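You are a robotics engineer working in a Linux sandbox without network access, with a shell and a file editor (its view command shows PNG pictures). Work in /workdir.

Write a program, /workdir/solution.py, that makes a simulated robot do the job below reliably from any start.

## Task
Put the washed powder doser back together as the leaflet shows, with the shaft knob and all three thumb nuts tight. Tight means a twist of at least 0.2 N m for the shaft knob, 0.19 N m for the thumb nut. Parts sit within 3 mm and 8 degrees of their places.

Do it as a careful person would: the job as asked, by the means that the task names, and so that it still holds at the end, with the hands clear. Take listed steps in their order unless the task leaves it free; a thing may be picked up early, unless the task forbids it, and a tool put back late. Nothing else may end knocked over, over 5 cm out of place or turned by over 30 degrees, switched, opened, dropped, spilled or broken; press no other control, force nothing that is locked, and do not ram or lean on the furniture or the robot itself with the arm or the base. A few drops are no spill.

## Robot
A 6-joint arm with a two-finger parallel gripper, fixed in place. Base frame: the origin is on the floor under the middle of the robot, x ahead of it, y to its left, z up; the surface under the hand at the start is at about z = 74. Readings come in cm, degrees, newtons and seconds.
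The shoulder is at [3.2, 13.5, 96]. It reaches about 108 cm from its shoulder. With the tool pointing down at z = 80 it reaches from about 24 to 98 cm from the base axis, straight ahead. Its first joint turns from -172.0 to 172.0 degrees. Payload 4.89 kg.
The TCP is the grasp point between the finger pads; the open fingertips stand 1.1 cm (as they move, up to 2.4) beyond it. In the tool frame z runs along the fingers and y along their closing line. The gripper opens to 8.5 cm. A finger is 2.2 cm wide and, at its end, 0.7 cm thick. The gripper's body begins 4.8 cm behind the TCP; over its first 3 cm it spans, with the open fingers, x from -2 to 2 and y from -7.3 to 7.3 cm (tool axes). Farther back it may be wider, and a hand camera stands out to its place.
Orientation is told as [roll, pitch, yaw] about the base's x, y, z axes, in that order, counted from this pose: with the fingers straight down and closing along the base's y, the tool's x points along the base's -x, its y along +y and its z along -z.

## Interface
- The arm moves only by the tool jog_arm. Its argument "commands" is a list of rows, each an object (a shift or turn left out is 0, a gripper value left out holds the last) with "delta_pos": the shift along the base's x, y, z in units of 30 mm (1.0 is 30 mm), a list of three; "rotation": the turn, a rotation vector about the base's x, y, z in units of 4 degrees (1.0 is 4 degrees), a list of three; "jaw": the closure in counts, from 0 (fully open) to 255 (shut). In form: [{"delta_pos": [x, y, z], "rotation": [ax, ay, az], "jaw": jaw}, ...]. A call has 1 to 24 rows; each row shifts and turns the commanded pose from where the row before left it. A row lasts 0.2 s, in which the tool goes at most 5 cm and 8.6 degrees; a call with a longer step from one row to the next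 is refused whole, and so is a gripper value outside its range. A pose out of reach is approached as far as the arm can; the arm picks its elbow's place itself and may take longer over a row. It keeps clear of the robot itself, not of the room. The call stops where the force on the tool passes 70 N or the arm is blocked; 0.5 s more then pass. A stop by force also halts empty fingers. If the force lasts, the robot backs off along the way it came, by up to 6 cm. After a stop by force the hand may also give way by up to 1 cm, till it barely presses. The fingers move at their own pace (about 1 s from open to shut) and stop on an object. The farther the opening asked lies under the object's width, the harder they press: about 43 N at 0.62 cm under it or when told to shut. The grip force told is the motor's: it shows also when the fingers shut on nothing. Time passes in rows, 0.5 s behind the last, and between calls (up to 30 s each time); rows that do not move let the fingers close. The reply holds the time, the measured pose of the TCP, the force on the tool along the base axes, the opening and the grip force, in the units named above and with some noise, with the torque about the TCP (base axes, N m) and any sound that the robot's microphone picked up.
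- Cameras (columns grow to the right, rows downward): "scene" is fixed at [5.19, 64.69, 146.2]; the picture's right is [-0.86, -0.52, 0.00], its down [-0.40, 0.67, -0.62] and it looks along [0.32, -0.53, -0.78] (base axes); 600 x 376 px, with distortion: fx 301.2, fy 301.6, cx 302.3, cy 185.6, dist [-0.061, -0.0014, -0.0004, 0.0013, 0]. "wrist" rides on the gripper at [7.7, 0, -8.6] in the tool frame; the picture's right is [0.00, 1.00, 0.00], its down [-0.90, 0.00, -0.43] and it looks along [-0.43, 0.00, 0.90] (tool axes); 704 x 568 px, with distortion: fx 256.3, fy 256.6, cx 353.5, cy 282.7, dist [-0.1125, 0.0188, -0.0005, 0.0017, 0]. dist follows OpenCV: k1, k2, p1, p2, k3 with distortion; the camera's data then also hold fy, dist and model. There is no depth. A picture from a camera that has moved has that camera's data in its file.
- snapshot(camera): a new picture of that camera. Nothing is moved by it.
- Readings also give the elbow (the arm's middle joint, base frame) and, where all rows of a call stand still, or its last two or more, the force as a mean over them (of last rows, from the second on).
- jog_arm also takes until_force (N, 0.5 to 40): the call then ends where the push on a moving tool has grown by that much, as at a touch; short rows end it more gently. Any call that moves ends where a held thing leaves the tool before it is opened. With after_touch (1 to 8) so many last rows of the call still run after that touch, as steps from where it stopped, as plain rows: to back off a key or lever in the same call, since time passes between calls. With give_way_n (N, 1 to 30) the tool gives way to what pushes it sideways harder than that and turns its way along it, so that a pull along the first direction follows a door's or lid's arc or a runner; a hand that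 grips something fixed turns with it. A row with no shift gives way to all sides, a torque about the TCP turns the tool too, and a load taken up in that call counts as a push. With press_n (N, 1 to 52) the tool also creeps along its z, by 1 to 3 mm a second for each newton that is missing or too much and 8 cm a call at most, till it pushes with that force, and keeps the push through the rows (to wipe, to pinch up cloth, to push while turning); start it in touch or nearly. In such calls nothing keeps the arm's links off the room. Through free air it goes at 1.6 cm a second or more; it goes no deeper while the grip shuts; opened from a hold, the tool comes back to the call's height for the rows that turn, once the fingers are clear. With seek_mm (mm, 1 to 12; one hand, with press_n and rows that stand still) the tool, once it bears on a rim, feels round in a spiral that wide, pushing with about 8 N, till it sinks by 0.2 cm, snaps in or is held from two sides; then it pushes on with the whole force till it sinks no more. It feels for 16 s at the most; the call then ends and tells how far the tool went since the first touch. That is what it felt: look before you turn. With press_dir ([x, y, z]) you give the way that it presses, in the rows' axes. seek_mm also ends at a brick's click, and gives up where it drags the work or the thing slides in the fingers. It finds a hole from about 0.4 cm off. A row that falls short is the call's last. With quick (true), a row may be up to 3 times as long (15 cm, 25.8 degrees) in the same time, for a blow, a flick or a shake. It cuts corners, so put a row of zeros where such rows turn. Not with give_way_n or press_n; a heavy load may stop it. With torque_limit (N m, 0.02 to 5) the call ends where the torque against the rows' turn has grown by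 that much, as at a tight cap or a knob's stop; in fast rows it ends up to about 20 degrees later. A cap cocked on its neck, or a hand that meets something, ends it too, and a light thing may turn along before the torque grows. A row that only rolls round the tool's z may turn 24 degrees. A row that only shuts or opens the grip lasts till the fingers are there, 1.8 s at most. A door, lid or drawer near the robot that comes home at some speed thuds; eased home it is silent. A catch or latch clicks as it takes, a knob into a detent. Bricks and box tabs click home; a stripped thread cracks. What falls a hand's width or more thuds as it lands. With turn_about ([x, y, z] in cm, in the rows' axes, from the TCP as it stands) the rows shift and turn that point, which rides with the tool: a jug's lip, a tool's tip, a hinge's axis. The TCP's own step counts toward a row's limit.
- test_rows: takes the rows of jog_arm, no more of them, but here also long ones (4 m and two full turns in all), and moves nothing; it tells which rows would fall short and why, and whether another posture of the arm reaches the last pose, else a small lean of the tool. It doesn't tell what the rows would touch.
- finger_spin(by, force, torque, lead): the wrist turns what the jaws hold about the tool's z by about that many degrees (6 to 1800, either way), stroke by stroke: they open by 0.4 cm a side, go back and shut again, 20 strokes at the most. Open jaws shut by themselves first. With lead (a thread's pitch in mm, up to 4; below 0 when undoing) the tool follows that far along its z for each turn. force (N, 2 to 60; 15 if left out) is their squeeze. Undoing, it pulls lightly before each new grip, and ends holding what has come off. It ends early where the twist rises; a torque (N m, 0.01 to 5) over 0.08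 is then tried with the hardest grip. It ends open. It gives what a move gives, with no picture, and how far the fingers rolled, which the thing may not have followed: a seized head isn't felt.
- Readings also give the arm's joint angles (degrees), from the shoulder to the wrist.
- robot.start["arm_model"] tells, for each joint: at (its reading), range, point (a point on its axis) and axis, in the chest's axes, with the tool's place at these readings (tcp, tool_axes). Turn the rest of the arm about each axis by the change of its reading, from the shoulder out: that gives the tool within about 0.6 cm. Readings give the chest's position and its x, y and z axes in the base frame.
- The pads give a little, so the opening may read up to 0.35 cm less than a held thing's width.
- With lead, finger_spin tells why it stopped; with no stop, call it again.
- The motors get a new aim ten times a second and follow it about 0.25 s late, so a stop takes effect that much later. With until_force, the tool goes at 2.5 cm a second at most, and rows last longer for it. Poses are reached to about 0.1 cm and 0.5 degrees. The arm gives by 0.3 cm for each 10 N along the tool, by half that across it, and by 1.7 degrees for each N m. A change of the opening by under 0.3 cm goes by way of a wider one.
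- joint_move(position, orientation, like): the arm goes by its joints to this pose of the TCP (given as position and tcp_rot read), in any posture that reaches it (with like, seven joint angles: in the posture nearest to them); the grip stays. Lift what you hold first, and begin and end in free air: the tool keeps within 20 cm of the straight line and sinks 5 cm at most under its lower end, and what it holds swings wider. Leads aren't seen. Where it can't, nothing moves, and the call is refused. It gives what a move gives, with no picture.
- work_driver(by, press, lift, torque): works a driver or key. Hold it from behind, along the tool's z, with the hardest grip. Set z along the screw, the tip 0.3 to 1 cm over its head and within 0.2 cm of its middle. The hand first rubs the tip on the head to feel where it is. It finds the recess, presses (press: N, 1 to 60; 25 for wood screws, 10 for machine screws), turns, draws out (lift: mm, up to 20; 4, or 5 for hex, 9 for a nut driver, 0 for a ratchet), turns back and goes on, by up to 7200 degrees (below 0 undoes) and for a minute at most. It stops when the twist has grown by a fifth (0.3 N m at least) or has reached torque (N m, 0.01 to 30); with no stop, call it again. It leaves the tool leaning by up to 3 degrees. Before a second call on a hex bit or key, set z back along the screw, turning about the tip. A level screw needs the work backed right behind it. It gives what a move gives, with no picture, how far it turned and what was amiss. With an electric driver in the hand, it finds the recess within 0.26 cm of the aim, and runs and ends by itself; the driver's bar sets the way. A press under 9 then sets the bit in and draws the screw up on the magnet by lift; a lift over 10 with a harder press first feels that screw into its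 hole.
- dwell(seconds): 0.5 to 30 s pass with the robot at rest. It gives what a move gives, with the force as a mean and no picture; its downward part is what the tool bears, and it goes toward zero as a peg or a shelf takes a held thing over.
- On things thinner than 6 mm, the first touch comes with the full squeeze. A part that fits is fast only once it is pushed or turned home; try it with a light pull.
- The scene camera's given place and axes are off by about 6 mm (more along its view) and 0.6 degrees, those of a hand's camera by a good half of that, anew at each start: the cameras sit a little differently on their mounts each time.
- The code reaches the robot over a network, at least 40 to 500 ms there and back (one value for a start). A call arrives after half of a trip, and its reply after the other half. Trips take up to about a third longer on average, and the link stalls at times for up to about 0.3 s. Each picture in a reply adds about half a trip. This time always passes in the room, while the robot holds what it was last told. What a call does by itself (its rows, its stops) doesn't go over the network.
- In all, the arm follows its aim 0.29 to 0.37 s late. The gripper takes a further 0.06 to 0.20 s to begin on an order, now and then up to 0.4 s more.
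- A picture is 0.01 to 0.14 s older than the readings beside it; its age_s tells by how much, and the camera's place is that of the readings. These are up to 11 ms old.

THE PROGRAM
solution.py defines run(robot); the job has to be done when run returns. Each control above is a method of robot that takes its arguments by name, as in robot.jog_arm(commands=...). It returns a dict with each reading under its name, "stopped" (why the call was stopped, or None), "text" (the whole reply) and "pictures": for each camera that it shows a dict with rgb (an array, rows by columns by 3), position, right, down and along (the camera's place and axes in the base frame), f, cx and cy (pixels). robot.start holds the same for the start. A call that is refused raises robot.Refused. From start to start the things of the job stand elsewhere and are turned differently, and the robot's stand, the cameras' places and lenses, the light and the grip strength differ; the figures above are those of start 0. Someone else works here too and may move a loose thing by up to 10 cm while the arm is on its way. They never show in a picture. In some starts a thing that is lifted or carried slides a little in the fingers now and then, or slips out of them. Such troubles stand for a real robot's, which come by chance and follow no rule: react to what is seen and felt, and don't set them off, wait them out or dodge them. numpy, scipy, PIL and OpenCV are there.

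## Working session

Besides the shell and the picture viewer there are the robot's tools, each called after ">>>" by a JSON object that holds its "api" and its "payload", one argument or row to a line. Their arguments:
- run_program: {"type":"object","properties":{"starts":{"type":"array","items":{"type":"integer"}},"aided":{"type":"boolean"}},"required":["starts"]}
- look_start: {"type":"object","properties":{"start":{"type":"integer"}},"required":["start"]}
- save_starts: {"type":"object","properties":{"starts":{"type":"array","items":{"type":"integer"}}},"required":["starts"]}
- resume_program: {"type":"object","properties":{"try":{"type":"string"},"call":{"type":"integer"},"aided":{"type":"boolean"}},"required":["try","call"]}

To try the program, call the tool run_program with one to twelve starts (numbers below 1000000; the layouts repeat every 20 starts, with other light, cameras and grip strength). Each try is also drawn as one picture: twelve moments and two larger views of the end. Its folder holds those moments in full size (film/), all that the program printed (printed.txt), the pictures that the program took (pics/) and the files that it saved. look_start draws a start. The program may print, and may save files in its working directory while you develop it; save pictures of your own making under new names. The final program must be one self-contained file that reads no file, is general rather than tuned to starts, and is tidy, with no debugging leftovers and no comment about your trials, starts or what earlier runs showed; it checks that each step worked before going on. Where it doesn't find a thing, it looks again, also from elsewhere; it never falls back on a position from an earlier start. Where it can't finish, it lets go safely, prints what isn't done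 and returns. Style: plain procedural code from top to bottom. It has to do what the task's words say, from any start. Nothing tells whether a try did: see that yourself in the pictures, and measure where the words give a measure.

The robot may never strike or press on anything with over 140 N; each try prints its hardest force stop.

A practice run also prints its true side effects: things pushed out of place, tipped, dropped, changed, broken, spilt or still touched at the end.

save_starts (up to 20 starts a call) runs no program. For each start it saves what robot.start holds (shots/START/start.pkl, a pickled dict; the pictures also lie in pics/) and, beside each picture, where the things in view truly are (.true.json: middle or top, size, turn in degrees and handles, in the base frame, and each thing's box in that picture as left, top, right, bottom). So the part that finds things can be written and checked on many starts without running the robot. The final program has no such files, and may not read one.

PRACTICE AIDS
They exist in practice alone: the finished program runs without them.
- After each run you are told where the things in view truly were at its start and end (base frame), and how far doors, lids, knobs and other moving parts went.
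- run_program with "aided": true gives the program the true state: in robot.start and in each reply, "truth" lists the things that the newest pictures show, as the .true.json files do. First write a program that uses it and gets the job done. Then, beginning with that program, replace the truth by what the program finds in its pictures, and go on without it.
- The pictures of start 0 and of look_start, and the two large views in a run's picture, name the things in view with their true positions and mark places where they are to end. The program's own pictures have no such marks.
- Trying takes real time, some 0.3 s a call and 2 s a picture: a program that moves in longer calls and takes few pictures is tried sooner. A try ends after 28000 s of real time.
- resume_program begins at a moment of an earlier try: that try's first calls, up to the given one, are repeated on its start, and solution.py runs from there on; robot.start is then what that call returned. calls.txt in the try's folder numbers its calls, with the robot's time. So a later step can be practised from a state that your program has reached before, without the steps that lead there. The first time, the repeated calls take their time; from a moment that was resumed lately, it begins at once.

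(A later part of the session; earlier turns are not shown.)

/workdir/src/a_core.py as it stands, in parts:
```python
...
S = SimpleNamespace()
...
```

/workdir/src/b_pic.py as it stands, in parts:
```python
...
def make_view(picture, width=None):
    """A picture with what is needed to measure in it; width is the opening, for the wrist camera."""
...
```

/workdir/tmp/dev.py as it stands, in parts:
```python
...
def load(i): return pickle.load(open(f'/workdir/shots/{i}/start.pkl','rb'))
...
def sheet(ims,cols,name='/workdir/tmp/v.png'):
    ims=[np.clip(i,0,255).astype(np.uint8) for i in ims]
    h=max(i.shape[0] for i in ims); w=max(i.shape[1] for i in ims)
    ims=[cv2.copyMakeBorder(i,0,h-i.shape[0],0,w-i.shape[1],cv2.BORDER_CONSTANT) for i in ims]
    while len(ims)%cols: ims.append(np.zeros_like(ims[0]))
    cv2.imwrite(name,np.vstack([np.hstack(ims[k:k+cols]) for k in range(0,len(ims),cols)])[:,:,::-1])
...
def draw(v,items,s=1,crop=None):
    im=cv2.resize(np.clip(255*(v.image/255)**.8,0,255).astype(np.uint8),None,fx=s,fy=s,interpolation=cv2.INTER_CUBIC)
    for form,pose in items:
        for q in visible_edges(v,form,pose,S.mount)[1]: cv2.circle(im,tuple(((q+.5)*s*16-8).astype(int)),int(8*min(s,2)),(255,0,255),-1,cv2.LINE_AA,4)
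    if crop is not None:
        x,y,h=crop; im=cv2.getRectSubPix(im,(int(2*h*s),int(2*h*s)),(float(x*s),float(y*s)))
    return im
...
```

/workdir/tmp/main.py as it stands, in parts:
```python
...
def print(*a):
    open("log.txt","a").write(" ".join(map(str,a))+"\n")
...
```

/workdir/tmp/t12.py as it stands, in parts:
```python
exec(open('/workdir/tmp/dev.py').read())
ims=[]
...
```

```bash
cd /workdir; cat runs/008_start4/log.txt | cut -c1-260; grep -v settle runs/008_start13/log.txt | cut -c1-200; ls runs/008_start4 | head -20; head -5 runs/008_start4/calls.txt; tail -2 runs/008_start4/calls.txt
```

```text
[29 t51 p14] base [54.04 14.99 74.  ] -0.01 [ 0.228  0.24  -0.457  0.014 -0.087 -0.116] 0.85
[29 t51 p14] missed {}
[29 t51 p14] CHECKPOINT 0
[29 t51 p14] take white disc [35.7 39.1 74. ] rating 1.24 grip [0.   0.   3.59] 15 0
[32 t86 p15] remeasure white disc [-0.01 -0.03  0.  ] [ 0.  0. -0.] 0.96 296
[34 t87 p16] remeasure white disc [0.02 0.03 0.  ] [ 0.  0. -0.] 0.93 532
[35 t88 p16] settle [-0.007 -0.085  0.123] [ 0.    0.   -0.23]
[36 t90 p16] settle [-0.027 -0.085 -0.097] [-0.06  0.08  0.27]
[37 t91 p16] settle [-0.047  0.055  0.113] [-0.06  0.08 -0.23]
[38 t92 p16] settle [-0.057  0.065 -0.007] [-0.06  0.08 -0.23]
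[39 t93 p16] settle [ 0.053 -0.155 -0.087] [-0.06  0.08  0.27]
[40 t94 p16] down None [-0.1   0.05 -0.09] [0.5 1.1 0.4]
[42 t97 p16] shut 3.2 31.8 [-0.1   0.04 -0.07] [ 0.6 -0.4  0.3]
[43 t97 p17] remeasure white disc [-0.03  0.08  0.  ] [0.  0.  0.1] 0.96 191
[43 t97 p17] grip [-0.06 -0.03 -0.09] [ 0.  -0.2 -0.3]
[43 t97 p17] in hand [ 0.004 -0.    -0.024] [ 0.   -0.05 -0.01] 0.97 191 w 3.2
[44 t99 p17] lifted 3.2 [ 0.3 -0.5 -2.2] [0.02, 0.0, 0.01]
[44 t99 p17] put white disc 0.49 [54.04 14.99 78.5 ]
[46 t104 p17] settle [-0.044  0.004  0.064] [ 0.2  -0.03  0.28]
[47 t105 p17] settle [-0.014 -0.136  0.024] [-0.29  0.25 -0.22]
[48 t106 p17] settle [-0.044  0.014 -0.026] [ 0.2  -0.03  0.28]
[49 t107 p17] settle [ 0.046 -0.056 -0.036] [ 0.2  -0.03 -0.22]
[50 t108 p17] settle [-0.074  0.014 -0.076] [ 0.2  -0.03 -0.22]
[51 t108 p18] in hand [ 0.027 -0.007 -0.015] [ 0.   -0.55  0.35] 0.61 190 w 3.2
[53 t116 p18] lowered stopped in row 5: the force on the tool changed by as much as was asked; the commanded pose now lies on the row's line, as far along as the tool got [-0.02  0.01  0.16] [ 0.3  0.3 -1.1] [0.01, 0.02, 0.0] [[1.0, 0.0, 0.0], [0.0, 1.0, 0.0],
[57 t119 p20] seated [ 0.05 -0.02  0.1 ] [ 0.26 -0.16  0.17] 0.88 269
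[57 t119 p20] CHECKPOINT 1
[57 t119 p20] take ring [50.6 42.3 74. ] rating 0.95 grip [0.   0.   2.54] 30 0
[60 t127 p21] remeasure ring [ 0.02 -0.01  0.  ] [ 0.  0. -0.] 1.0 59
[62 t129 p22] remeasure ring [-0.02  0.02  0.  ] [ 0.  0. -0.] 0.92 118
[63 t130 p22] settle [ 0.077  0.141 -0.087] [-0.19  0.12 -0.1 ]
[64 t131 p22] settle [0.007 0.051 0.103] [-0.14  0.04 -0.1 ]
[65 t132 p22] settle [0.037 0.051 0.013] [ 0.24 -0.21  0.4 ]
[66 t133 p22] settle [-0.033 -0.069  0.013] [-0.14  0.04 -0.1 ]
[67 t134 p22] settle [-0.033 -0.059  0.013] [-0.14  0.04 -0.1 ]
[68 t136 p22] down None [0.02 0.06 0.02] [-0.2 -0.2 -0.2]
[70 t138 p22] shut 3.15 32.2 [0.02 0.06 0.04] [ 0.  -0.9 -0.1]
[71 t138 p23] remeasure ring [-0.03  0.03  0.  ] [ 0.  0. -0.] 0.9 34
[71 t138 p23] grip [0.09 0.03 0.05] [ 0.2 -0.   0.2]
[71 t138 p23] in hand [-0.015 -0.001 -0.026] [ 0.   -1.61 -0.01] 0.9 46 w 3.15
[72 t140 p23] lifted 3.15 [ 0.3 -0.7  0.4] [-0.01, 0.0, 0.01]
[72 t140 p23] put ring 0.24 [54.04 14.99 81.1 ]
[74 t145 p23] settle [-0.115 -0.005 -0.051] [ 0.05  0.16 -0.04]
[75 t146 p23] settle [-0.005 -0.035 -0.061] [-0.25 -0.24  0.06]
[76 t147 p23] settle [-0.095  0.005  0.069] [0.05 0.16 0.06]
[77 t148 p23] settle [-0.025 -0.055  0.049] [-0.05  0.16  0.06]
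[78 t150 p23] settle [ 0.085 -0.045 -0.061] [ 0.45 -0.04  0.06]
[79 t150 p24] in hand [-0.025  0.003 -0.012] [ 0.   -2.25 -0.01] 0.86 46 w 3.15
[80 t155 p24] lowered stopped in row 20: the force on the tool changed by as much as was asked; the commanded pose now lies on the row's line, as far along as the tool got [0.02 0.1  0.11] [-0.6 -0.3  0.2] [0.02, 0.01, 0.03] [1.0, 0.0, 0.0], [0.0, 1.0, 0.0], [
[84 t158 p26] seated [ 0.1   0.07 -0.  ] [-0.45  0.14 -0.06] 0.44 59
[84 t158 p26] CHECKPOINT 2
[84 t158 p26] take sleeve [54.1 62.5 74. ] rating 1.25 grip [0.   0.   5.64] 45 0
[87 t164 p27] remeasure sleeve [ 0.01 -0.02  0.  ] [0. 0. 0.] 1.0 64
[89 t165 p28] remeasure sleeve [-0.  0.  0.] [0. 0. 0.] 1.0 64
[90 t167 p28] settle [ 0.18  -0.029 -0.067] [-0.21 -0.07 -0.1 ]
[91 t168 p28] settle [ 0.11  -0.069  0.133] [-0.14 -0.14 -0.1 ]
[92 t169 p28] settle [-0.01   0.001 -0.087] [0.07 0.35 0.4 ]
[93 t170 p28] settle [-0.02  -0.019  0.053] [ 0.21 -0.35 -0.1 ]
[94 t171 p28] settle [-0.01  -0.019  0.043] [ 0.07  0.35 -0.1 ]
[95 t172 p28] down None [-0.07  0.07 -0.02] [ 0.3 -0.6  0.1]
[97 t175 p28] shut 3.15 31.5 [-0.06  0.07 -0.  ] [-0.2 -0.1  0.2]
[98 t175 p29] remeasure sleeve [0. 0. 0.] [0. 0. 0.] 0.0 0
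[98 t175 p29] grip [0.01 0.05 0.  ] [-0.1 -0.4  0.1]
[98 t175 p29] in hand [-0.01   0.001 -0.08 ] [-0.   -0.7   0.01] 0.79 38 w 3.15
[99 t177 p29] lifted 3.13 [ 0.   0.5 -1.4] [-0.01, -0.03, 0.0]
[99 t177 p29] put sleeve 0.5 [58.84 15.   78.5 ]
[101 t183 p29] settle [ 0.034  0.076 -0.066] [ 0.37  0.12 -0.01]
[102 t184 p29] settle [-0.036 -0.004 -0.036] [-0.33  0.02 -0.01]
[103 t185 p29] settle [-0.016 -0.164  0.064] [ 0.08 -0.28 -0.01]
[104 t186 p29] settle [0.014 0.076 0.004] [-0.03  0.42 -0.01]
[105 t188 p29] settle [-0.086  0.126  0.024] [ 0.08 -0.28 -0.01]
[106 t188 p30] in hand [-0.033  0.003 -0.116] [-0.   -0.83  0.01] 0.51 38 w 3.13
[107 t190 p30] lowered stopped in row 8: the force on the tool changed by as much as was asked; the commanded pose now lies on the row's line, as far along as the tool got [ 0.03 -0.02  0.11] [ 0.1 -0.2  1. ] [-0.01, -0.04, 0.01] [[1.0, 0.0, 0.0], [0.0, 1.0, 0
[111 t194 p32] seated [ 0.04 -0.03  0.09] [-0.08  0.28  0.11] 0.75 64
[111 t194 p32] CHECKPOINT 3
[111 t194 p32] take sleeve [44.9 54.3 74. ] rating 1.21 grip [0.   0.   5.64] 45 0
[114 t199 p33] remeasure sleeve [0.01 0.   0.  ] [ 0.  0. -0.] 1.0 64
[116 t201 p34] remeasure sleeve [-0.01  0.    0.  ] [ 0.  0. -0.] 0.98 128
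[117 t202 p34] settle [-0.06  -0.067 -0.107] [-0.07 -0.35  0.2 ]
[118 t203 p34] settle [0.07  0.083 0.013] [0.21 0.07 0.2 ]
[119 t204 p34] settle [0.01  0.023 0.003] [ 0.21  0.07 -0.3 ]
[120 t205 p34] settle [ 0.1   -0.017  0.013] [-0.5  -0.07  0.2 ]
[121 t206 p34] settle [0.02  0.003 0.003] [ 0.14  0.14 -0.3 ]
[122 t208 p34] down None [ 0.02 -0.01  0.02] [0.8 0.3 0. ]
[124 t210 p34] shut 3.16 31.6 [ 0.03 -0.01  0.03] [0.  0.1 0.9]
[125 t210 p35] remeasure sleeve [ 0.   -0.04  0.  ] [ 0.  0. -0.] 0.77 26
[125 t210 p35] grip [0.05 0.01 0.03] [-0.1 -0.1  0.3]
[125 t210 p35] in hand [-0.009 -0.009 -0.049] [ 0.   -0.41 -0.  ] 0.72 38 w 3.16
[126 t212 p35] lifted 3.16 [-0.6  0.3 -0.5] [-0.04, -0.01, -0.06]
[126 t212 p35] put sleeve 0.47 [56.43 19.15 78.5 ]
[128 t218 p35] settle [-0.016 -0.035 -0.05 ] [ 0.09  0.35 -0.13]
[129 t219 p35] settle [ 0.114 -0.005 -0.02 ] [ 0.21 -0.4  -0.13]
[130 t220 p35] settle [0.114 0.005 0.   ] [-0.23 -0.09 -0.13]
[131 t221 p35] settle [0.024 0.065 0.   ] [0.09 0.35 0.37]
[132 t222 p35] settle [ 0.054 -0.105  0.06 ] [ 0.21 -0.4  -0.13]
[133 t222 p36] in hand [-0.003  0.027 -0.097] [ 0.  -0.7  0. ] 0.52 39 w 3.16
[134 t225 p36] lowered stopped in row 8: the force on the tool changed by as much as was asked; the commanded pose now lies on the row's line, as far along as the tool got [-0.09 -0.01  0.08] [ 0.1  0.3 -0.5] [0.02, -0.01, 0.0] [[1.0, 0.0, 0.0], [0.0, 1.0, 0.0
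[138 t228 p38] seated [-0.07 -0.03  0.  ] [-0.23  0.31  0.13] 0.74 64
[138 t228 p38] CHECKPOINT 4
[29 t56 p14] base [ 59.4  -24.09  74.  ] -45.01 [ 0.043  0.099 -0.36   0.204 -0.039 -0.175] 0.87
[29 t56 p14] missed {}
[29 t56 p14] CHECKPOINT 0
[29 t56 p14] take white disc [60.5  4.6 74. ] rating 1.24 grip [ 0.   -0.    3.59] -30 0
[32 t92 p15] remeasure white disc [ 0.01 -0.    0.  ] [ 0.   0.  -0.1] 0.97 299
[34 t94 p16] remeasure white disc [0.01 0.01 0.  ] [0. 0. 0.] 0.97 543
[40 t103 p16] down None [0.05 0.01 0.02] [-0.2 -0.2 -0.1]
[42 t106 p16] shut 3.2 38.5 [0.04 0.01 0.02] [-0.5 -0.1 -0.2]
[43 t106 p17] remeasure white disc [-0.01 -0.    0.  ] [0. 0. 0.] 0.94 192
[43 t106 p17] grip [ 0.04 -0.03  0.01] [-0.  -0.2  0. ]
[43 t106 p17] in hand [-0.001 -0.     0.006] [ 0.   -0.09  0.  ] 0.94 192 w 3.2
[44 t108 p17] lifted 3.2 [-0.2  0.6 -1.5] [0.02, 0.0, -0.03]
[44 t108 p17] put white disc 0.49 [ 59.4  -24.09  78.5 ]
[51 t119 p18] in hand [ 0.023 -0.001  0.006] [ 0.   -1.35 -0.01] 0.58 195 w 3.2
[53 t127 p18] lowered stopped in row 5: the force on the tool changed by as much as was asked; the commanded pose now lies on the row's line, as far along as the tool got [0.03 0.05 0.12] [ 0.8  0.3 -
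[57 t131 p20] seated [0.03 0.01 0.1 ] [ 0.05  0.44 -0.27] 0.86 253
[57 t131 p20] CHECKPOINT 1
[57 t131 p20] take ring [87.4 20.5 74. ] rating 0.94 grip [0.   0.   2.54] 0 0
[60 t141 p21] remeasure ring [0.01 0.02 0.  ] [0. 0. 0.] 0.97 59
[62 t143 p22] remeasure ring [ 0. -0.  0.] [0. 0. 0.] 0.97 59
[68 t152 p22] down None [-0.01 -0.    0.03] [-0.2 -0.6 -0.2]
[70 t155 p22] shut 3.22 38.8 [-0.02 -0.    0.04] [-0.2 -0.6  0.4]
[71 t155 p23] remeasure ring [0. 0. 0.] [0. 0. 0.] 0.0 0
[71 t155 p23] grip [-0.03 -0.03  0.02] [ 0.2 -0.1 -0.1]
[71 t155 p23] in hand [ 0.025 -0.018 -0.006] [ 0.   -1.74 -0.01] 0.85 47 w 3.22
[72 t158 p23] lifted 3.22 [ 0.1  0.4 -0.2] [0.01, -0.01, 0.02]
[72 t158 p23] put ring 0.21 [ 59.4  -24.09  81.1 ]
[79 t170 p24] in hand [-0.001 -0.016  0.032] [-0.   -2.64 -0.02] 0.77 47 w 3.22
[80 t175 p24] lowered stopped in row 20: the force on the tool changed by as much as was asked; the commanded pose now lies on the row's line, as far along as the tool got [0.05 0.07 0.1 ] [-0.3 -0.7 
[84 t179 p26] seated [ 0.03 -0.01  0.01] [-0.3   0.02  0.17] 0.47 59
[84 t179 p26] CHECKPOINT 2
[84 t179 p26] take sleeve [82.3 13.5 74. ] rating 1.25 grip [0.   0.   5.64] 0 0
[87 t186 p27] remeasure sleeve [-0.05  0.02  0.  ] [0. 0. 0.] 1.0 64
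[89 t188 p28] remeasure sleeve [-0.   -0.01  0.  ] [0. 0. 0.] 0.98 128
[95 t196 p28] down None [ 0.05  0.02 -0.06] [ 0.3  0.2 -0.5]
[97 t200 p28] shut 3.18 38.9 [ 0.05  0.02 -0.06] [0.6 0.3 0.5]
[98 t200 p29] remeasure sleeve [ 0.03 -0.    0.  ] [0. 0. 0.] 0.8 25
[98 t200 p29] grip [ 0.04 -0.   -0.05] [ 0.1 -0.1  0. ]
[98 t200 p29] in hand [-0.019 -0.012 -0.102] [-0.  -0.8 -0. ] 0.74 39 w 3.18
[99 t202 p29] lifted 3.18 [-0.2  0.4 -1.4] [-0.03, 0.01, -0.01]
[99 t202 p29] put sleeve 0.5 [ 62.78 -27.5   78.5 ]
[106 t214 p30] in hand [-0.003 -0.024 -0.137] [ 0.   -0.87 -0.  ] 0.68 38 w 3.18
[107 t216 p30] lowered stopped in row 7: the force on the tool changed by as much as was asked; the commanded pose now lies on the row's line, as far along as the tool got [0.06 0.06 0.82] [ 0.   0.6 
[108 t235 p30] seek [-0.13 -0.08  0.02] [ 2.2 -2.   8.1] time_s: 234.7 | position: [62.67, -27.61, 84.11] | tcp_rot: [0.2, -0.5, -46.7] | ft_force: [2.2, -2.0, 8.1] | mean force: [-1.1, 1.17, 7.12] | 
[112 t239 p32] seated [-0.1  -0.14  0.06] [-0.14 -0.29 -1.34] 0.67 64
[112 t239 p32] CHECKPOINT 3
[112 t239 p32] take sleeve [66.5 15.1 74. ] rating 1.21 grip [0.   0.   5.64] 0 0
[115 t245 p33] remeasure sleeve [-0.03 -0.01  0.  ] [ 0.  0. -0.] 1.0 64
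[117 t247 p34] remeasure sleeve [-0.    0.01  0.  ] [ 0.  0. -0.] 0.95 128
[123 t256 p34] down None [ 0.   -0.02  0.03] [ 0.2 -0.8 -0.4]
[125 t259 p34] shut 3.15 38.3 [ 0.   -0.02  0.03] [-0.6 -0.6  0.1]
[126 t259 p35] remeasure sleeve [-0.03 -0.08  0.  ] [ 0.  0. -0.] 0.63 38
[126 t259 p35] grip [0.   0.03 0.02] [-0.   0.1  0.3]
[126 t259 p35] in hand [-0.021  0.017 -0.087] [-0.   -0.75  0.  ] 0.81 38 w 3.15
[127 t262 p35] lifted 3.15 [ 0.   0.4 -0.3] [0.01, 0.0, 0.01]
[127 t262 p35] put sleeve 0.47 [ 64.04 -22.87  78.5 ]
[134 t273 p36] in hand [-0.021  0.025 -0.083] [ 0.   -0.74  0.  ] 0.59 38 w 3.15
[135 t276 p36] lowered stopped in row 8: the force on the tool changed by as much as was asked; the commanded pose now lies on the row's line, as far along as the tool got [ 0.01 -0.03  0.13] [0.1 0. 
[139 t281 p38] seated [-0.04 -0.02  0.04] [ 0.23  0.25 -0.33] 0.82 64
[139 t281 p38] CHECKPOINT 4
calls.txt
film
film.png
log.txt
pics
printed.txt
shot_001.pkl
shot_002.pkl
shot_003.pkl
shot_004.pkl
shot_005.pkl
shot_006.pkl
shot_007.pkl
shot_008.pkl
shot_009.pkl
shot_010.pkl
shot_011.pkl
shot_012.pkl
shot_013.pkl
shot_014.pkl
1 5.4 s jog_arm
2 7.7 s jog_arm
3 7.8 s snapshot
4 13.5 s jog_arm
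5 13.6 s snapshot
137 228.1 s jog_arm
138 228.2 s snapshot
```

```bash
cd /workdir && sed -n 44,56p runs/008_start4/trace.txt | sed 's/chest position.*//; s/| ft_force.*joint/ joint/; s/| elbow.*//' ; sed -n 86,97p runs/008_start4/trace.txt | sed 's/chest position.*//; s/| ft_force.*joint/ joint/; s/| elbow.*//'; sed -n 108p runs/008_start13/trace.txt; python3 - <<'E'
import pickle
print(pickle.load(open('/workdir/shots/4/start.pkl','rb'))['arm_model'])
E
```

```text
44 jog_arm 6 {} time_s: 99.0 | position: [35.75, 39.18, 81.02] | tcp_rot: [0.0, -0.1, 37.1]  joints allow a turn about the tool's z of: [170.0, -170.0] | 
45 jog_arm 15 {} time_s: 102.8 | position: [53.9, 14.89, 90.18] | tcp_rot: [0.2, 0.2, 14.9]  joints allow a turn about the tool's z of: [180.0, -160.0] | 
46 jog_arm 2 {} time_s: 103.8 | position: [54.03, 14.95, 90.04] | tcp_rot: [-0.2, -0.1, 14.4]  joints allow a turn about the tool's z of: [180.0, -160.0] | 
47 jog_arm 2 {} time_s: 105.0 | position: [54.0, 15.09, 90.08] | tcp_rot: [0.2, -0.5, 14.9]  joints allow a turn about the tool's z of: [180.0, -160.0] | 
48 jog_arm 2 {} time_s: 106.1 | position: [54.03, 14.94, 90.13] | tcp_rot: [-0.2, -0.1, 14.4]  joints allow a turn about the tool's z of: [180.0, -160.0] | 
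49 jog_arm 2 {} time_s: 107.2 | position: [53.94, 15.01, 90.14] | tcp_rot: [-0.2, -0.1, 14.9]  joints allow a turn about the tool's z of: [180.0, -160.0] | 
50 jog_arm 2 {} time_s: 108.3 | position: [54.06, 14.94, 90.18] | tcp_rot: [-0.2, -0.1, 14.9]  joints allow a turn about the tool's z of: [180.0, -160.0] | 
51 snapshot 0 {'camera': 'wrist'} taken
52 jog_arm 24 {'until_force': 8} time_s: 114.0 | position: [53.99, 14.96, 83.2] | tcp_rot: [0.4, -0.4, 14.5]  joints allow a turn about the tool's z of: [180.0, -160.0] | 
53 jog_arm 5 {'until_force': 8} time_s: 115.6 | position: [53.97, 14.96, 82.16] | tcp_rot: [0.2, -0.4, 14.4]  joints allow a turn about the tool's z of: [180.0, -160.0] | 
54 snapshot 0 {'camera': 'wrist'} taken
55 jog_arm 1 {} time_s: 116.9 | position: [54.0, 14.82, 82.16] | tcp_rot: [0.2, -0.4, 14.4]  joints allow a turn about the tool's z of: [180.0, -160.0] | 
56 jog_arm 6 {} time_s: 118.8 | position: [54.02, 14.94, 89.05] | tcp_rot: [0.2, -0.4, 14.4]  joints allow a turn about the tool's z of: [180.0, -160.0] | 
86 jog_arm 1 {} time_s: 163.8 | position: [54.19, 62.15, 92.23] | tcp_rot: [0.2, 0.0, 45.1]  joints allow a turn about the tool's z of: [170.0, -170.0] | 
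87 snapshot 0 {'camera': 'wrist'} taken
88 jog_arm 3 {} time_s: 165.3 | position: [54.47, 62.49, 83.09] | tcp_rot: [-0.3, -0.1, 45.1]  joints allow a turn about the tool's z of: [170.0, -170.0] | 
89 snapshot 0 {'camera': 'wrist'} taken
90 jog_arm 2 {} time_s: 166.6 | position: [53.94, 62.47, 81.61] | tcp_rot: [0.2, -0.1, 45.1]  joints allow a turn about the tool's z of: [170.0, -170.0] | 
91 jog_arm 2 {} time_s: 167.7 | position: [54.01, 62.51, 81.41] | tcp_rot: [0.2, 0.0, 45.1]  joints allow a turn about the tool's z of: [170.0, -170.0] | 
92 jog_arm 2 {} time_s: 168.8 | position: [54.13, 62.44, 81.63] | tcp_rot: [-0.3, -0.2, 44.6]  joints allow a turn about the tool's z of: [170.0, -170.0] | 
93 jog_arm 2 {} time_s: 169.9 | position: [54.14, 62.46, 81.49] | tcp_rot: [0.1, 0.4, 45.1]  joints allow a turn about the tool's z of: [170.0, -170.0] | 
94 jog_arm 2 {} time_s: 171.0 | position: [54.13, 62.46, 81.5] | tcp_rot: [-0.3, -0.2, 45.1]  joints allow a turn about the tool's z of: [170.0, -170.0] | 
95 jog_arm 4 {'until_force': 6} time_s: 172.5 | position: [54.05, 62.51, 79.62] | tcp_rot: [-0.3, -0.1, 45.1]  joints allow a turn about the tool's z of: [170.0, -170.0] | 
96 jog_arm 1 {} time_s: 173.8 | position: [54.06, 62.51, 79.64] | tcp_rot: [-0.4, -0.1, 45.1]  joints allow a turn about the tool's z of: [170.0, -170.0] | 
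97 jog_arm 2 {} time_s: 174.9 | position: [54.06, 62.51, 79.64] | tcp_rot: [-0.3, -0.1, 45.1]  joints allow a turn about the tool's z of: [170.0, -170.0] | 
108 jog_arm 3 {'press_n': 12, 'seek_mm': 3, 'press_dir': [0, 0, -1]} time_s: 234.7 | position: [62.67, -27.61, 84.11] | tcp_rot: [0.2, -0.5, -46.7] | ft_force: [2.2, -2.0, 8.1] | mean force: [-1.1, 1.17, 7.12] | wrist_torque: [-0.04, 0.01, 0.03] | width: 3.18 | finger_force: 38.6 | joint angles: [-38.3, 29.6, 0.0, 99.5, 129.6, 89.8, 8.4] | elbow: [22.65, -12.54, 133.05] | joints allow a turn about the tool's z of: [160.0, -180.0] | the tool went since the first touch: [-0.17, -0.12, -0.08] | chest position: [-0.02, 0.0, 96.0] | chest axes: [[1.0, 0.0, 0.0001], [0.0, 1.0, 0.0], [-0.0001, 0.0, 1.0]]
{'at': [27.1, -3.09, 0.0, 98.43, 95.34, 90.0, 27.1], 'range': [[-170.0, 170.0], [-95.0, 112.0], [0.0, 0.0], [2.0, 164.0], [-66.0, 273.0], [-170.0, 170.0], [-175.0, 175.0]], 'point': [[6.0, 0.0, 0.0], [-0.29, 12.28, 0.0], [-0.29, 12.28, 0.0], [3.64, -0.42, 42.44], [38.38, 17.36, 38.79], [32.6, 28.67, 38.79], [41.5, 33.22, 28.79]], 'axis': [[0.0, 0.0, 1.0], [-0.4556, 0.8902, 0.0], [0.0, 0.0, 0.0], [-0.4556, 0.8902, 0.0], [0.4556, -0.8902, 0.0], [-0.8902, -0.4556, 0.0001], [-0.0001, 0.0, -1.0]], 'slides': [False, False, False, False, False, False, False], 'tcp': [41.5, 33.22, 14.59], 'tool_axes': [[-1.0, 0.0, 0.0001], [0.0, 1.0, 0.0], [-0.0001, 0.0, -1.0]]}
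```

```bash
cd /workdir && python3 - <<'E'
import re
L=open('runs/008_start4/trace.txt').read().split('\n')
for l in L[33:56]+L[85:97]:
    m=re.search(r'position: (\[.*?\]).*tcp_rot: (\[.*?\]).*joint angles: (\[.*?\])',l)
    if m: print(l.split(' {')[0],*m.groups())
E
```

```text
35 jog_arm 2 [35.74, 39.21, 79.42] [0.0, 0.0, 37.6] [37.0, 20.6, 0.0, 124.5, 145.2, 90.0, -0.6]
36 jog_arm 2 [35.76, 39.21, 79.64] [0.0, -0.1, 37.1] [37.0, 20.3, 0.0, 124.5, 144.9, 90.0, -0.1]
37 jog_arm 2 [35.78, 39.07, 79.43] [0.0, -0.1, 37.6] [36.9, 20.5, 0.0, 124.7, 145.3, 90.0, -0.8]
38 jog_arm 2 [35.79, 39.06, 79.55] [0.0, -0.1, 37.6] [36.9, 20.4, 0.0, 124.7, 145.1, 90.0, -0.7]
39 jog_arm 2 [35.68, 39.28, 79.63] [0.0, -0.1, 37.1] [37.1, 20.3, 0.0, 124.5, 144.9, 90.0, 0.0]
40 jog_arm 5 [35.63, 39.18, 77.5] [0.0, 0.0, 37.1] [37.1, 23.1, 0.0, 125.3, 148.5, 90.0, 0.0]
41 jog_arm 1 [35.63, 39.18, 77.52] [-0.1, -0.1, 37.1] [37.1, 23.1, 0.0, 125.3, 148.5, 90.1, 0.0]
42 jog_arm 2 [35.63, 39.17, 77.52] [-0.1, -0.1, 37.1] [37.1, 23.1, 0.0, 125.3, 148.5, 90.1, 0.0]
44 jog_arm 6 [35.75, 39.18, 81.02] [0.0, -0.1, 37.1] [37.0, 18.5, 0.0, 124.0, 142.5, 90.0, -0.1]
45 jog_arm 15 [53.9, 14.89, 90.18] [0.2, 0.2, 14.9] [1.7, 9.6, 0.0, 117.3, 126.6, 89.9, -13.1]
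46 jog_arm 2 [54.03, 14.95, 90.04] [-0.2, -0.1, 14.4] [1.9, 9.7, 0.0, 117.4, 127.3, 90.2, -12.4]
47 jog_arm 2 [54.0, 15.09, 90.08] [0.2, -0.5, 14.9] [1.9, 9.5, 0.0, 117.7, 127.6, 89.7, -13.0]
48 jog_arm 2 [54.03, 14.94, 90.13] [-0.2, -0.1, 14.4] [1.9, 9.7, 0.0, 117.3, 127.1, 90.2, -12.4]
49 jog_arm 2 [53.94, 15.01, 90.14] [-0.2, -0.1, 14.9] [2.0, 9.6, 0.0, 117.4, 127.1, 90.2, -12.9]
50 jog_arm 2 [54.06, 14.94, 90.18] [-0.2, -0.1, 14.9] [1.9, 9.6, 0.0, 117.3, 127.1, 90.2, -13.0]
52 jog_arm 24 [53.99, 14.96, 83.2] [0.4, -0.4, 14.5] [1.6, 16.8, 0.0, 121.7, 138.8, 89.6, -12.9]
53 jog_arm 5 [53.97, 14.96, 82.16] [0.2, -0.4, 14.4] [1.7, 18.0, 0.0, 122.1, 140.5, 89.7, -12.7]
55 jog_arm 1 [54.0, 14.82, 82.16] [0.2, -0.4, 14.4] [1.6, 18.0, 0.0, 122.1, 140.5, 89.7, -12.8]
56 jog_arm 6 [54.02, 14.94, 89.05] [0.2, -0.4, 14.4] [1.7, 10.6, 0.0, 118.3, 129.2, 89.8, -12.7]
86 jog_arm 1 [54.19, 62.15, 92.23] [0.2, 0.0, 45.1] [42.3, 44.1, 0.0, 60.7, 104.9, 89.8, -2.8]
88 jog_arm 3 [54.47, 62.49, 83.09] [-0.3, -0.1, 45.1] [42.6, 49.5, 0.0, 65.2, 114.7, 90.3, -2.6]
90 jog_arm 2 [53.94, 62.47, 81.61] [0.2, -0.1, 45.1] [42.6, 49.9, 0.0, 66.7, 116.7, 89.8, -2.5]
91 jog_arm 2 [54.01, 62.51, 81.41] [0.2, 0.0, 45.1] [42.6, 50.2, 0.0, 66.5, 116.7, 89.8, -2.5]
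92 jog_arm 2 [54.13, 62.44, 81.63] [-0.3, -0.2, 44.6] [42.7, 50.0, 0.0, 66.5, 116.7, 90.3, -1.9]
93 jog_arm 2 [54.14, 62.46, 81.49] [0.1, 0.4, 45.1] [42.6, 50.4, 0.0, 65.8, 115.8, 89.9, -2.5]
94 jog_arm 2 [54.13, 62.46, 81.5] [-0.3, -0.2, 45.1] [42.7, 50.1, 0.0, 66.5, 116.8, 90.3, -2.4]
95 jog_arm 4 [54.05, 62.51, 79.62] [-0.3, -0.1, 45.1] [42.8, 51.4, 0.0, 67.0, 118.6, 90.3, -2.4]
96 jog_arm 1 [54.06, 62.51, 79.64] [-0.4, -0.1, 45.1] [42.8, 51.4, 0.0, 67.0, 118.6, 90.3, -2.3]
97 jog_arm 2 [54.06, 62.51, 79.64] [-0.3, -0.1, 45.1] [42.8, 51.4, 0.0, 67.0, 118.6, 90.3, -2.3]
```

```bash
cd /workdir && cat > solution.py <<'E'
import numpy as np, pickle
def run(robot):
    out=[]
    def go(tag,d=(0,0,0),r=(0,0,0),**kw):
        q=robot.jog_arm(commands=[{"delta_pos":[a/3 for a in d],"rotation":[a/4 for a in r]}],**kw)
        out.append((tag,d,r,q["position"],q["tcp_rot"],q["joint angles"]))
    for k in range(3): go('init',(2,2,-3),(0,0,7))
    go('rest')
    for ax in range(3):
        for s in [1]*14+[-1]*8:
            go('xyz'[ax],tuple(0.025*s*np.eye(3)[ax]))
    for ax in range(3):
        for s in [1]*12+[-1]*8:
            go('r'+'xyz'[ax],r=tuple(0.1*s*np.eye(3)[ax]))
    for k in range(20): go('down',(0,0,-.3))
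    for k in range(10): go('down_uf',(0,0,-.3),until_force=8)
    pickle.dump(out,open('steps.pkl','wb'))
E
```

```text
(no output)
```

>>> {"api": "run_program", "payload": {
  "starts": [4]
}}

```text
start 4: the program ran to its end; ended at 144 s after 160 calls; force stops 0; side effects: none; picture: runs/009_start4/film.png
truly, at the start (base frame, cm): white dosing disc middle [35.7, 39.1, 75.3], turned -68.0 degrees; blue dosing disc middle [35.4, -3.8, 75.1], turned 8.0 degrees; dosing sleeve middle [65.3, 53.1, 76.3], turned -155.0 degrees; dosing sleeve middle [65.0, 36.8, 76.3], turned -173.0 degrees; dosing sleeve middle [44.9, 54.3, 76.3], turned 68.0 degrees; dosing sleeve middle [64.7, 23.1, 76.3], turned 32.0 degrees; dosing sleeve middle [63.0, 46.8, 76.3], turned -168.0 degrees; dosing sleeve middle [54.1, 62.5, 76.3], turned -157.0 degrees; spacer ring middle [50.6, 42.3, 74.6], turned -14.0 degrees; powder wiper middle [31.5, -19.5, 75.1], turned -75.0 degrees; hopper bridge middle [36.1, 14.6, 74.5], turned 0.0 degrees; steel hopper middle [78.1, 1.0, 79.6], turned -81.0 degrees; lump screen middle [61.6, -35.8, 75.5], turned 0.0 degrees; hopper lid middle [33.6, -33.0, 75.5], turned -42.0 degrees; shaft knob middle [47.6, 60.0, 75.1], turned 170.0 degrees; thumb nut middle [34.2, 24.6, 74.8], turned -159.0 degrees
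truly, at the end (base frame, cm): white dosing disc middle [35.7, 39.1, 75.3], turned -68.0 degrees; blue dosing disc middle [35.4, -3.8, 75.1], turned 8.0 degrees; dosing sleeve middle [65.3, 53.1, 76.3], turned -155.0 degrees; dosing sleeve middle [65.0, 36.8, 76.3], turned -173.0 degrees; dosing sleeve middle [44.9, 54.3, 76.3], turned 68.0 degrees; dosing sleeve middle [64.7, 23.1, 76.3], turned 32.0 degrees; dosing sleeve middle [63.0, 46.8, 76.3], turned -168.0 degrees; dosing sleeve middle [54.1, 62.5, 76.3], turned -157.0 degrees; spacer ring middle [50.6, 42.3, 74.6], turned -14.0 degrees; powder wiper middle [31.5, -19.5, 75.1], turned -75.0 degrees; hopper bridge middle [36.1, 14.6, 74.5], turned 0.0 degrees; steel hopper middle [78.1, 1.0, 79.6], turned -81.0 degrees; lump screen middle [61.6, -35.8, 75.5], turned 0.0 degrees; hopper lid middle [33.6, -33.0, 75.5], turned -42.0 degrees; shaft knob middle [47.6, 60.0, 75.1], turned 170.0 degrees; thumb nut middle [34.2, 24.6, 74.8], turned -159.0 degrees
```

```bash
cd /workdir && python3 - <<'E'
import pickle, numpy as np
np.set_printoptions(suppress=True,linewidth=200)
o=pickle.load(open('runs/009_start4/steps.pkl','rb'))
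p0=np.array(o[3][3]); r0=np.array(o[3][4]); c=np.zeros(3); cr=np.zeros(3)
print(o[3])
for k,(tag,d,r,p,e,j) in enumerate(o[4:]):
    c+=d; cr+=r
    if tag in('x','z','rx','rz','down','down_uf'): print(tag,'cmd',c.round(3),cr.round(2),'got',(p-p0).round(2),(e-r0).round(1))
E
```

```text
('rest', (0, 0, 0), (0, 0, 0), [47.46, 39.01, 101.59], [0.1, -0.1, 21.0], [29.6, 10.7, 0.0, 97.1, 108.0, 90.0, 8.6])
x cmd [0.025 0.    0.   ] [0. 0. 0.] got [0.04 0.08 0.  ] [-0.1  0.   0. ]
x cmd [0.05 0.   0.  ] [0. 0. 0.] got [0.04 0.08 0.01] [0. 0. 0.]
x cmd [0.075 0.    0.   ] [0. 0. 0.] got [0.08 0.18 0.02] [-0.1  0.   0. ]
x cmd [0.1 0.  0. ] [0. 0. 0.] got [0.15 0.26 0.02] [-0.1  0.   0. ]
x cmd [0.125 0.    0.   ] [0. 0. 0.] got [0.15 0.26 0.02] [0. 0. 0.]
x cmd [0.15 0.   0.  ] [0. 0. 0.] got [0.15 0.26 0.02] [0. 0. 0.]
x cmd [0.175 0.    0.   ] [0. 0. 0.] got [0.15 0.26 0.02] [0. 0. 0.]
x cmd [0.2 0.  0. ] [0. 0. 0.] got [0.24 0.2  0.04] [0. 0. 0.]
x cmd [0.225 0.    0.   ] [0. 0. 0.] got [0.23 0.2  0.04] [0. 0. 0.]
x cmd [0.25 0.   0.  ] [0. 0. 0.] got [ 0.21  0.2  -0.08] [0. 0. 0.]
x cmd [0.275 0.    0.   ] [0. 0. 0.] got [ 0.21  0.2  -0.08] [0. 0. 0.]
x cmd [0.3 0.  0. ] [0. 0. 0.] got [ 0.32  0.14 -0.07] [0. 0. 0.]
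x cmd [0.325 0.    0.   ] [0. 0. 0.] got [ 0.35  0.22 -0.08] [-0.1  0.   0. ]
x cmd [0.35 0.   0.  ] [0. 0. 0.] got [ 0.35  0.22 -0.08] [0. 0. 0.]
x cmd [0.325 0.    0.   ] [0. 0. 0.] got [ 0.35  0.22 -0.08] [0. 0. 0.]
x cmd [0.3 0.  0. ] [0. 0. 0.] got [ 0.35  0.22 -0.08] [0. 0. 0.]
x cmd [0.275 0.    0.   ] [0. 0. 0.] got [ 0.35  0.22 -0.08] [0. 0. 0.]
x cmd [0.25 0.   0.  ] [0. 0. 0.] got [ 0.35  0.22 -0.08] [0. 0. 0.]
x cmd [0.225 0.    0.   ] [0. 0. 0.] got [0.22 0.19 0.03] [0. 0. 0.]
x cmd [0.2 0.  0. ] [0. 0. 0.] got [0.3  0.14 0.02] [0. 0. 0.]
x cmd [0.175 0.    0.   ] [0. 0. 0.] got [0.25 0.07 0.02] [0. 0. 0.]
x cmd [0.15 0.   0.  ] [0. 0. 0.] got [0.14 0.12 0.03] [-0.1  0.   0. ]
z cmd [0.15  0.15  0.025] [0. 0. 0.] got [0.17 0.33 0.04] [0. 0. 0.]
z cmd [0.15 0.15 0.05] [0. 0. 0.] got [0.17 0.32 0.04] [0. 0. 0.]
z cmd [0.15  0.15  0.075] [0. 0. 0.] got [0.17 0.33 0.04] [0. 0. 0.]
z cmd [0.15 0.15 0.1 ] [0. 0. 0.] got [0.18 0.34 0.14] [0. 0. 0.]
z cmd [0.15  0.15  0.125] [0. 0. 0.] got [0.18 0.33 0.13] [0. 0. 0.]
z cmd [0.15 0.15 0.15] [0. 0. 0.] got [0.18 0.33 0.13] [0. 0. 0.]
z cmd [0.15  0.15  0.175] [0. 0. 0.] got [0.18 0.33 0.13] [0. 0. 0.]
z cmd [0.15 0.15 0.2 ] [0. 0. 0.] got [0.18 0.33 0.13] [0. 0. 0.]
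z cmd [0.15  0.15  0.225] [0. 0. 0.] got [0.18 0.33 0.13] [0. 0. 0.]
z cmd [0.15 0.15 0.25] [0. 0. 0.] got [0.18 0.33 0.13] [0. 0. 0.]
z cmd [0.15  0.15  0.275] [0. 0. 0.] got [0.18 0.33 0.13] [0. 0. 0.]
z cmd [0.15 0.15 0.3 ] [0. 0. 0.] got [0.18 0.31 0.21] [ 0.  -0.1  0. ]
z cmd [0.15  0.15  0.325] [0. 0. 0.] got [0.18 0.31 0.2 ] [0. 0. 0.]
z cmd [0.15 0.15 0.35] [0. 0. 0.] got [0.18 0.31 0.2 ] [0. 0. 0.]
z cmd [0.15  0.15  0.325] [0. 0. 0.] got [0.09 0.36 0.24] [-0.1  0.   0. ]
z cmd [0.15 0.15 0.3 ] [0. 0. 0.] got [0.1  0.36 0.24] [0. 0. 0.]
z cmd [0.15  0.15  0.275] [0. 0. 0.] got [0.1  0.36 0.24] [0. 0. 0.]
z cmd [0.15 0.15 0.25] [0. 0. 0.] got [0.07 0.37 0.12] [0. 0. 0.]
z cmd [0.15  0.15  0.225] [0. 0. 0.] got [0.17 0.31 0.23] [ 0.  -0.1  0. ]
z cmd [0.15 0.15 0.2 ] [0. 0. 0.] got [0.16 0.31 0.22] [0. 0. 0.]
z cmd [0.15  0.15  0.175] [0. 0. 0.] got [0.16 0.31 0.22] [0. 0. 0.]
z cmd [0.15 0.15 0.15] [0. 0. 0.] got [0.16 0.31 0.22] [0. 0. 0.]
rx cmd [0.15 0.15 0.15] [0.1 0.  0. ] got [0.16 0.31 0.22] [0. 0. 0.]
rx cmd [0.15 0.15 0.15] [0.2 0.  0. ] got [0.16 0.31 0.22] [0. 0. 0.]
rx cmd [0.15 0.15 0.15] [0.3 0.  0. ] got [0.16 0.31 0.22] [0. 0. 0.]
rx cmd [0.15 0.15 0.15] [0.4 0.  0. ] got [0.08 0.36 0.1 ] [-0.1  0.   0. ]
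rx cmd [0.15 0.15 0.15] [0.5 0.  0. ] got [0.23 0.39 0.16] [0. 0. 0.]
rx cmd [0.15 0.15 0.15] [0.6 0.  0. ] got [0.16 0.29 0.1 ] [ 0.7 -0.1  0. ]
rx cmd [0.15 0.15 0.15] [0.7 0.  0. ] got [0.16 0.28 0.  ] [ 0.7 -0.1  0. ]
rx cmd [0.15 0.15 0.15] [0.8 0.  0. ] got [0.16 0.29 0.09] [ 0.7 -0.1  0. ]
rx cmd [0.15 0.15 0.15] [0.9 0.  0. ] got [0.22 0.36 0.09] [ 0.6 -0.1  0. ]
rx cmd [0.15 0.15 0.15] [1. 0. 0.] got [0.22 0.36 0.09] [ 0.7 -0.1  0. ]
rx cmd [0.15 0.15 0.15] [1.1 0.  0. ] got [0.17 0.29 0.09] [ 0.7 -0.1  0. ]
rx cmd [0.15 0.15 0.15] [1.2 0.  0. ] got [0.16 0.29 0.18] [ 0.9 -0.6  0. ]
rx cmd [0.15 0.15 0.15] [1.1 0.  0. ] got [0.2  0.38 0.18] [ 0.9 -0.5  0. ]
rx cmd [0.15 0.15 0.15] [1. 0. 0.] got [0.16 0.28 0.19] [ 1.  -0.6  0. ]
rx cmd [0.15 0.15 0.15] [0.9 0.  0. ] got [0.15 0.28 0.18] [ 0.7 -0.1  0. ]
rx cmd [0.15 0.15 0.15] [0.8 0.  0. ] got [0.16 0.29 0.19] [ 0.7 -0.1  0. ]
rx cmd [0.15 0.15 0.15] [0.7 0.  0. ] got [0.07 0.36 0.18] [ 0.7 -0.2  0. ]
rx cmd [0.15 0.15 0.15] [0.6 0.  0. ] got [0.14 0.28 0.21] [ 0.7 -0.1  0. ]
rx cmd [0.15 0.15 0.15] [0.5 0.  0. ] got [0.14 0.28 0.2 ] [ 0.7 -0.1  0. ]
rx cmd [0.15 0.15 0.15] [0.4 0.  0. ] got [0.14 0.28 0.2 ] [ 0.7 -0.1  0. ]
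rz cmd [0.15 0.15 0.15] [0.4 0.4 0.1] got [0.16 0.42 0.11] [0.4 0.2 0. ]
rz cmd [0.15 0.15 0.15] [0.4 0.4 0.2] got [0.11 0.31 0.12] [0.4 0.2 0. ]
rz cmd [0.15 0.15 0.15] [0.4 0.4 0.3] got [0.12 0.32 0.13] [0.4 0.2 0. ]
rz cmd [0.15 0.15 0.15] [0.4 0.4 0.4] got [0.12 0.32 0.12] [0.4 0.2 0.5]
rz cmd [0.15 0.15 0.15] [0.4 0.4 0.5] got [0.12 0.31 0.12] [0.4 0.2 0.5]
rz cmd [0.15 0.15 0.15] [0.4 0.4 0.6] got [0.12 0.31 0.12] [0.4 0.2 0.5]
rz cmd [0.15 0.15 0.15] [0.4 0.4 0.7] got [0.   0.4  0.09] [0.4 0.2 0.5]
rz cmd [0.15 0.15 0.15] [0.4 0.4 0.8] got [0.16 0.43 0.09] [0.4 0.2 0.5]
rz cmd [0.15 0.15 0.15] [0.4 0.4 0.9] got [0.18 0.29 0.1 ] [0.4 0.2 1. ]
rz cmd [0.15 0.15 0.15] [0.4 0.4 1. ] got [0.23 0.38 0.12] [0.4 0.2 1. ]
rz cmd [0.15 0.15 0.15] [0.4 0.4 1.1] got [0.22 0.37 0.11] [0.4 0.2 1. ]
rz cmd [0.15 0.15 0.15] [0.4 0.4 1.2] got [0.22 0.37 0.11] [0.4 0.2 1. ]
rz cmd [0.15 0.15 0.15] [0.4 0.4 1.1] got [0.22 0.37 0.11] [0.4 0.2 1. ]
rz cmd [0.15 0.15 0.15] [0.4 0.4 1. ] got [0.22 0.37 0.11] [0.4 0.2 1. ]
rz cmd [0.15 0.15 0.15] [0.4 0.4 0.9] got [0.22 0.37 0.11] [0.4 0.2 1. ]
rz cmd [0.15 0.15 0.15] [0.4 0.4 0.8] got [0.22 0.37 0.11] [0.4 0.2 1. ]
rz cmd [0.15 0.15 0.15] [0.4 0.4 0.7] got [0.16 0.29 0.1 ] [0.4 0.2 0.5]
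rz cmd [0.15 0.15 0.15] [0.4 0.4 0.6] got [0.24 0.36 0.12] [0.4 0.2 0.5]
rz cmd [0.15 0.15 0.15] [0.4 0.4 0.5] got [0.23 0.36 0.11] [0.4 0.2 0.5]
rz cmd [0.15 0.15 0.15] [0.4 0.4 0.4] got [ 0.13  0.42 -0.02] [0.4 0.3 0.5]
down cmd [ 0.15  0.15 -0.15] [0.4 0.4 0.4] got [ 0.13  0.44 -0.2 ] [0.4 0.3 0.5]
down cmd [ 0.15  0.15 -0.45] [0.4 0.4 0.4] got [ 0.23  0.38 -0.52] [0.4 0.2 0.5]
down cmd [ 0.15  0.15 -0.75] [0.4 0.4 0.4] got [ 0.24  0.38 -0.81] [0.4 0.2 0.5]
down cmd [ 0.15  0.15 -1.05] [0.4 0.4 0.4] got [ 0.19  0.29 -1.1 ] [0.4 0.2 0.5]
down cmd [ 0.15  0.15 -1.35] [0.4 0.4 0.4] got [ 0.19  0.32 -1.33] [0.4 0.3 0.5]
down cmd [ 0.15  0.15 -1.65] [0.4 0.4 0.4] got [ 0.2   0.31 -1.65] [0.4 0.3 0.5]
down cmd [ 0.15  0.15 -1.95] [0.4 0.4 0.4] got [ 0.18  0.3  -1.91] [0.4 0.2 0.5]
down cmd [ 0.15  0.15 -2.25] [0.4 0.4 0.4] got [ 0.14  0.21 -2.24] [0.4 0.2 0.5]
down cmd [ 0.15  0.15 -2.55] [0.4 0.4 0.4] got [ 0.03  0.27 -2.57] [0.4 0.3 0.5]
down cmd [ 0.15  0.15 -2.85] [0.4 0.4 0.4] got [ 0.17  0.3  -2.88] [0.4 0.3 0.5]
down cmd [ 0.15  0.15 -3.15] [0.4 0.4 0.4] got [ 0.2   0.32 -3.11] [0.4 0.2 0.5]
down cmd [ 0.15  0.15 -3.45] [0.4 0.4 0.4] got [ 0.17  0.31 -3.47] [0.4 0.2 0.5]
down cmd [ 0.15  0.15 -3.75] [0.4 0.4 0.4] got [ 0.16  0.31 -3.76] [0.4 0.3 0.5]
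down cmd [ 0.15  0.15 -4.05] [0.4 0.4 0.4] got [ 0.03  0.29 -4.06] [0.4 0.3 0.5]
down cmd [ 0.15  0.15 -4.35] [0.4 0.4 0.4] got [ 0.09  0.36 -4.47] [0.4 0.2 0.5]
down cmd [ 0.15  0.15 -4.65] [0.4 0.4 0.4] got [ 0.1   0.38 -4.67] [0.4 0.2 0.5]
down cmd [ 0.15  0.15 -4.95] [0.4 0.4 0.4] got [ 0.09  0.38 -5.08] [0.4 0.3 0.5]
down cmd [ 0.15  0.15 -5.25] [0.4 0.4 0.4] got [ 0.11  0.46 -5.31] [0.4 0.3 0.5]
down cmd [ 0.15  0.15 -5.55] [0.4 0.4 0.4] got [ 0.    0.41 -5.63] [0.4 0.2 0.5]
down cmd [ 0.15  0.15 -5.85] [0.4 0.4 0.4] got [ 0.1   0.35 -5.82] [0.4 0.3 0.5]
down_uf cmd [ 0.15  0.15 -6.15] [0.4 0.4 0.4] got [ 0.09  0.35 -6.14] [0.4 0.3 0.5]
down_uf cmd [ 0.15  0.15 -6.45] [0.4 0.4 0.4] got [ 0.17  0.29 -6.44] [0.4 0.3 0.5]
down_uf cmd [ 0.15  0.15 -6.75] [0.4 0.4 0.4] got [ 0.18  0.31 -6.75] [0.4 0.2 0.5]
down_uf cmd [ 0.15  0.15 -7.05] [0.4 0.4 0.4] got [ 0.2   0.3  -7.06] [0.4 0.2 0.5]
down_uf cmd [ 0.15  0.15 -7.35] [0.4 0.4 0.4] got [ 0.09  0.32 -7.47] [0.4 0.3 0.5]
down_uf cmd [ 0.15  0.15 -7.65] [0.4 0.4 0.4] got [ 0.18  0.31 -7.8 ] [0.4 0.3 0.5]
down_uf cmd [ 0.15  0.15 -7.95] [0.4 0.4 0.4] got [ 0.24  0.38 -8.02] [0.4 0.3 0.5]
down_uf cmd [ 0.15  0.15 -8.25] [0.4 0.4 0.4] got [ 0.17  0.44 -8.34] [0.4 0.2 0.5]
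down_uf cmd [ 0.15  0.15 -8.55] [0.4 0.4 0.4] got [ 0.16  0.43 -8.66] [0.4 0.3 0.5]
down_uf cmd [ 0.15  0.15 -8.85] [0.4 0.4 0.4] got [ 0.26  0.39 -8.93] [0.4 0.3 0.5]
```

```bash
cd /workdir && cat >> tmp/dev.py <<'E'
def shot(run,k):
    d=pickle.load(open(glob.glob(f'/workdir/runs/{run}*/shot_{k:03d}.pkl')[0],'rb'))
    S.mount=d['mount']; S.calibrated=True
    v=make_view({**d['pic'],'rgb':cv2.imdecode(d['pic']['rgb'],1)},d['width'] if d['cam']=='wrist' else None); v.d=d
    return v
def state(run,k=-1):
    f=sorted(glob.glob(f'/workdir/runs/{run}*/state_*.pkl'),key=lambda f:int(f.split('_')[-1][:-4]))[k]
    vars(S).update(pickle.load(open(f,'rb')))
E
cat > tmp/show.py <<'E'
exec(open('/workdir/tmp/dev.py').read())
# show.py run k1 k2 ... : crops of shots with the gripper mask's outline
run=sys.argv[1]; ims=[]
for k in sys.argv[2:]:
    if '_' in k: run=k; continue
    v=shot(run,int(k)); im=np.ascontiguousarray(draw(v,[]))
    if v.on_wrist: cv2.drawContours(im,cv2.findContours(v.free.astype(np.uint8),cv2.RETR_LIST,cv2.CHAIN_APPROX_NONE)[0],-1,(255,120,0),1); im=im[:480,92:612].copy()
    cv2.putText(im,k,(5,20),0,.7,(255,0,255),2); ims.append(im)
sheet(ims,min(len(ims),4 if len(ims)>6 else 3))
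E
python3 tmp/show.py 008_start4 16 17 18 20 23 24 26 29 30 32 36 38
```

```text
(no output)
```

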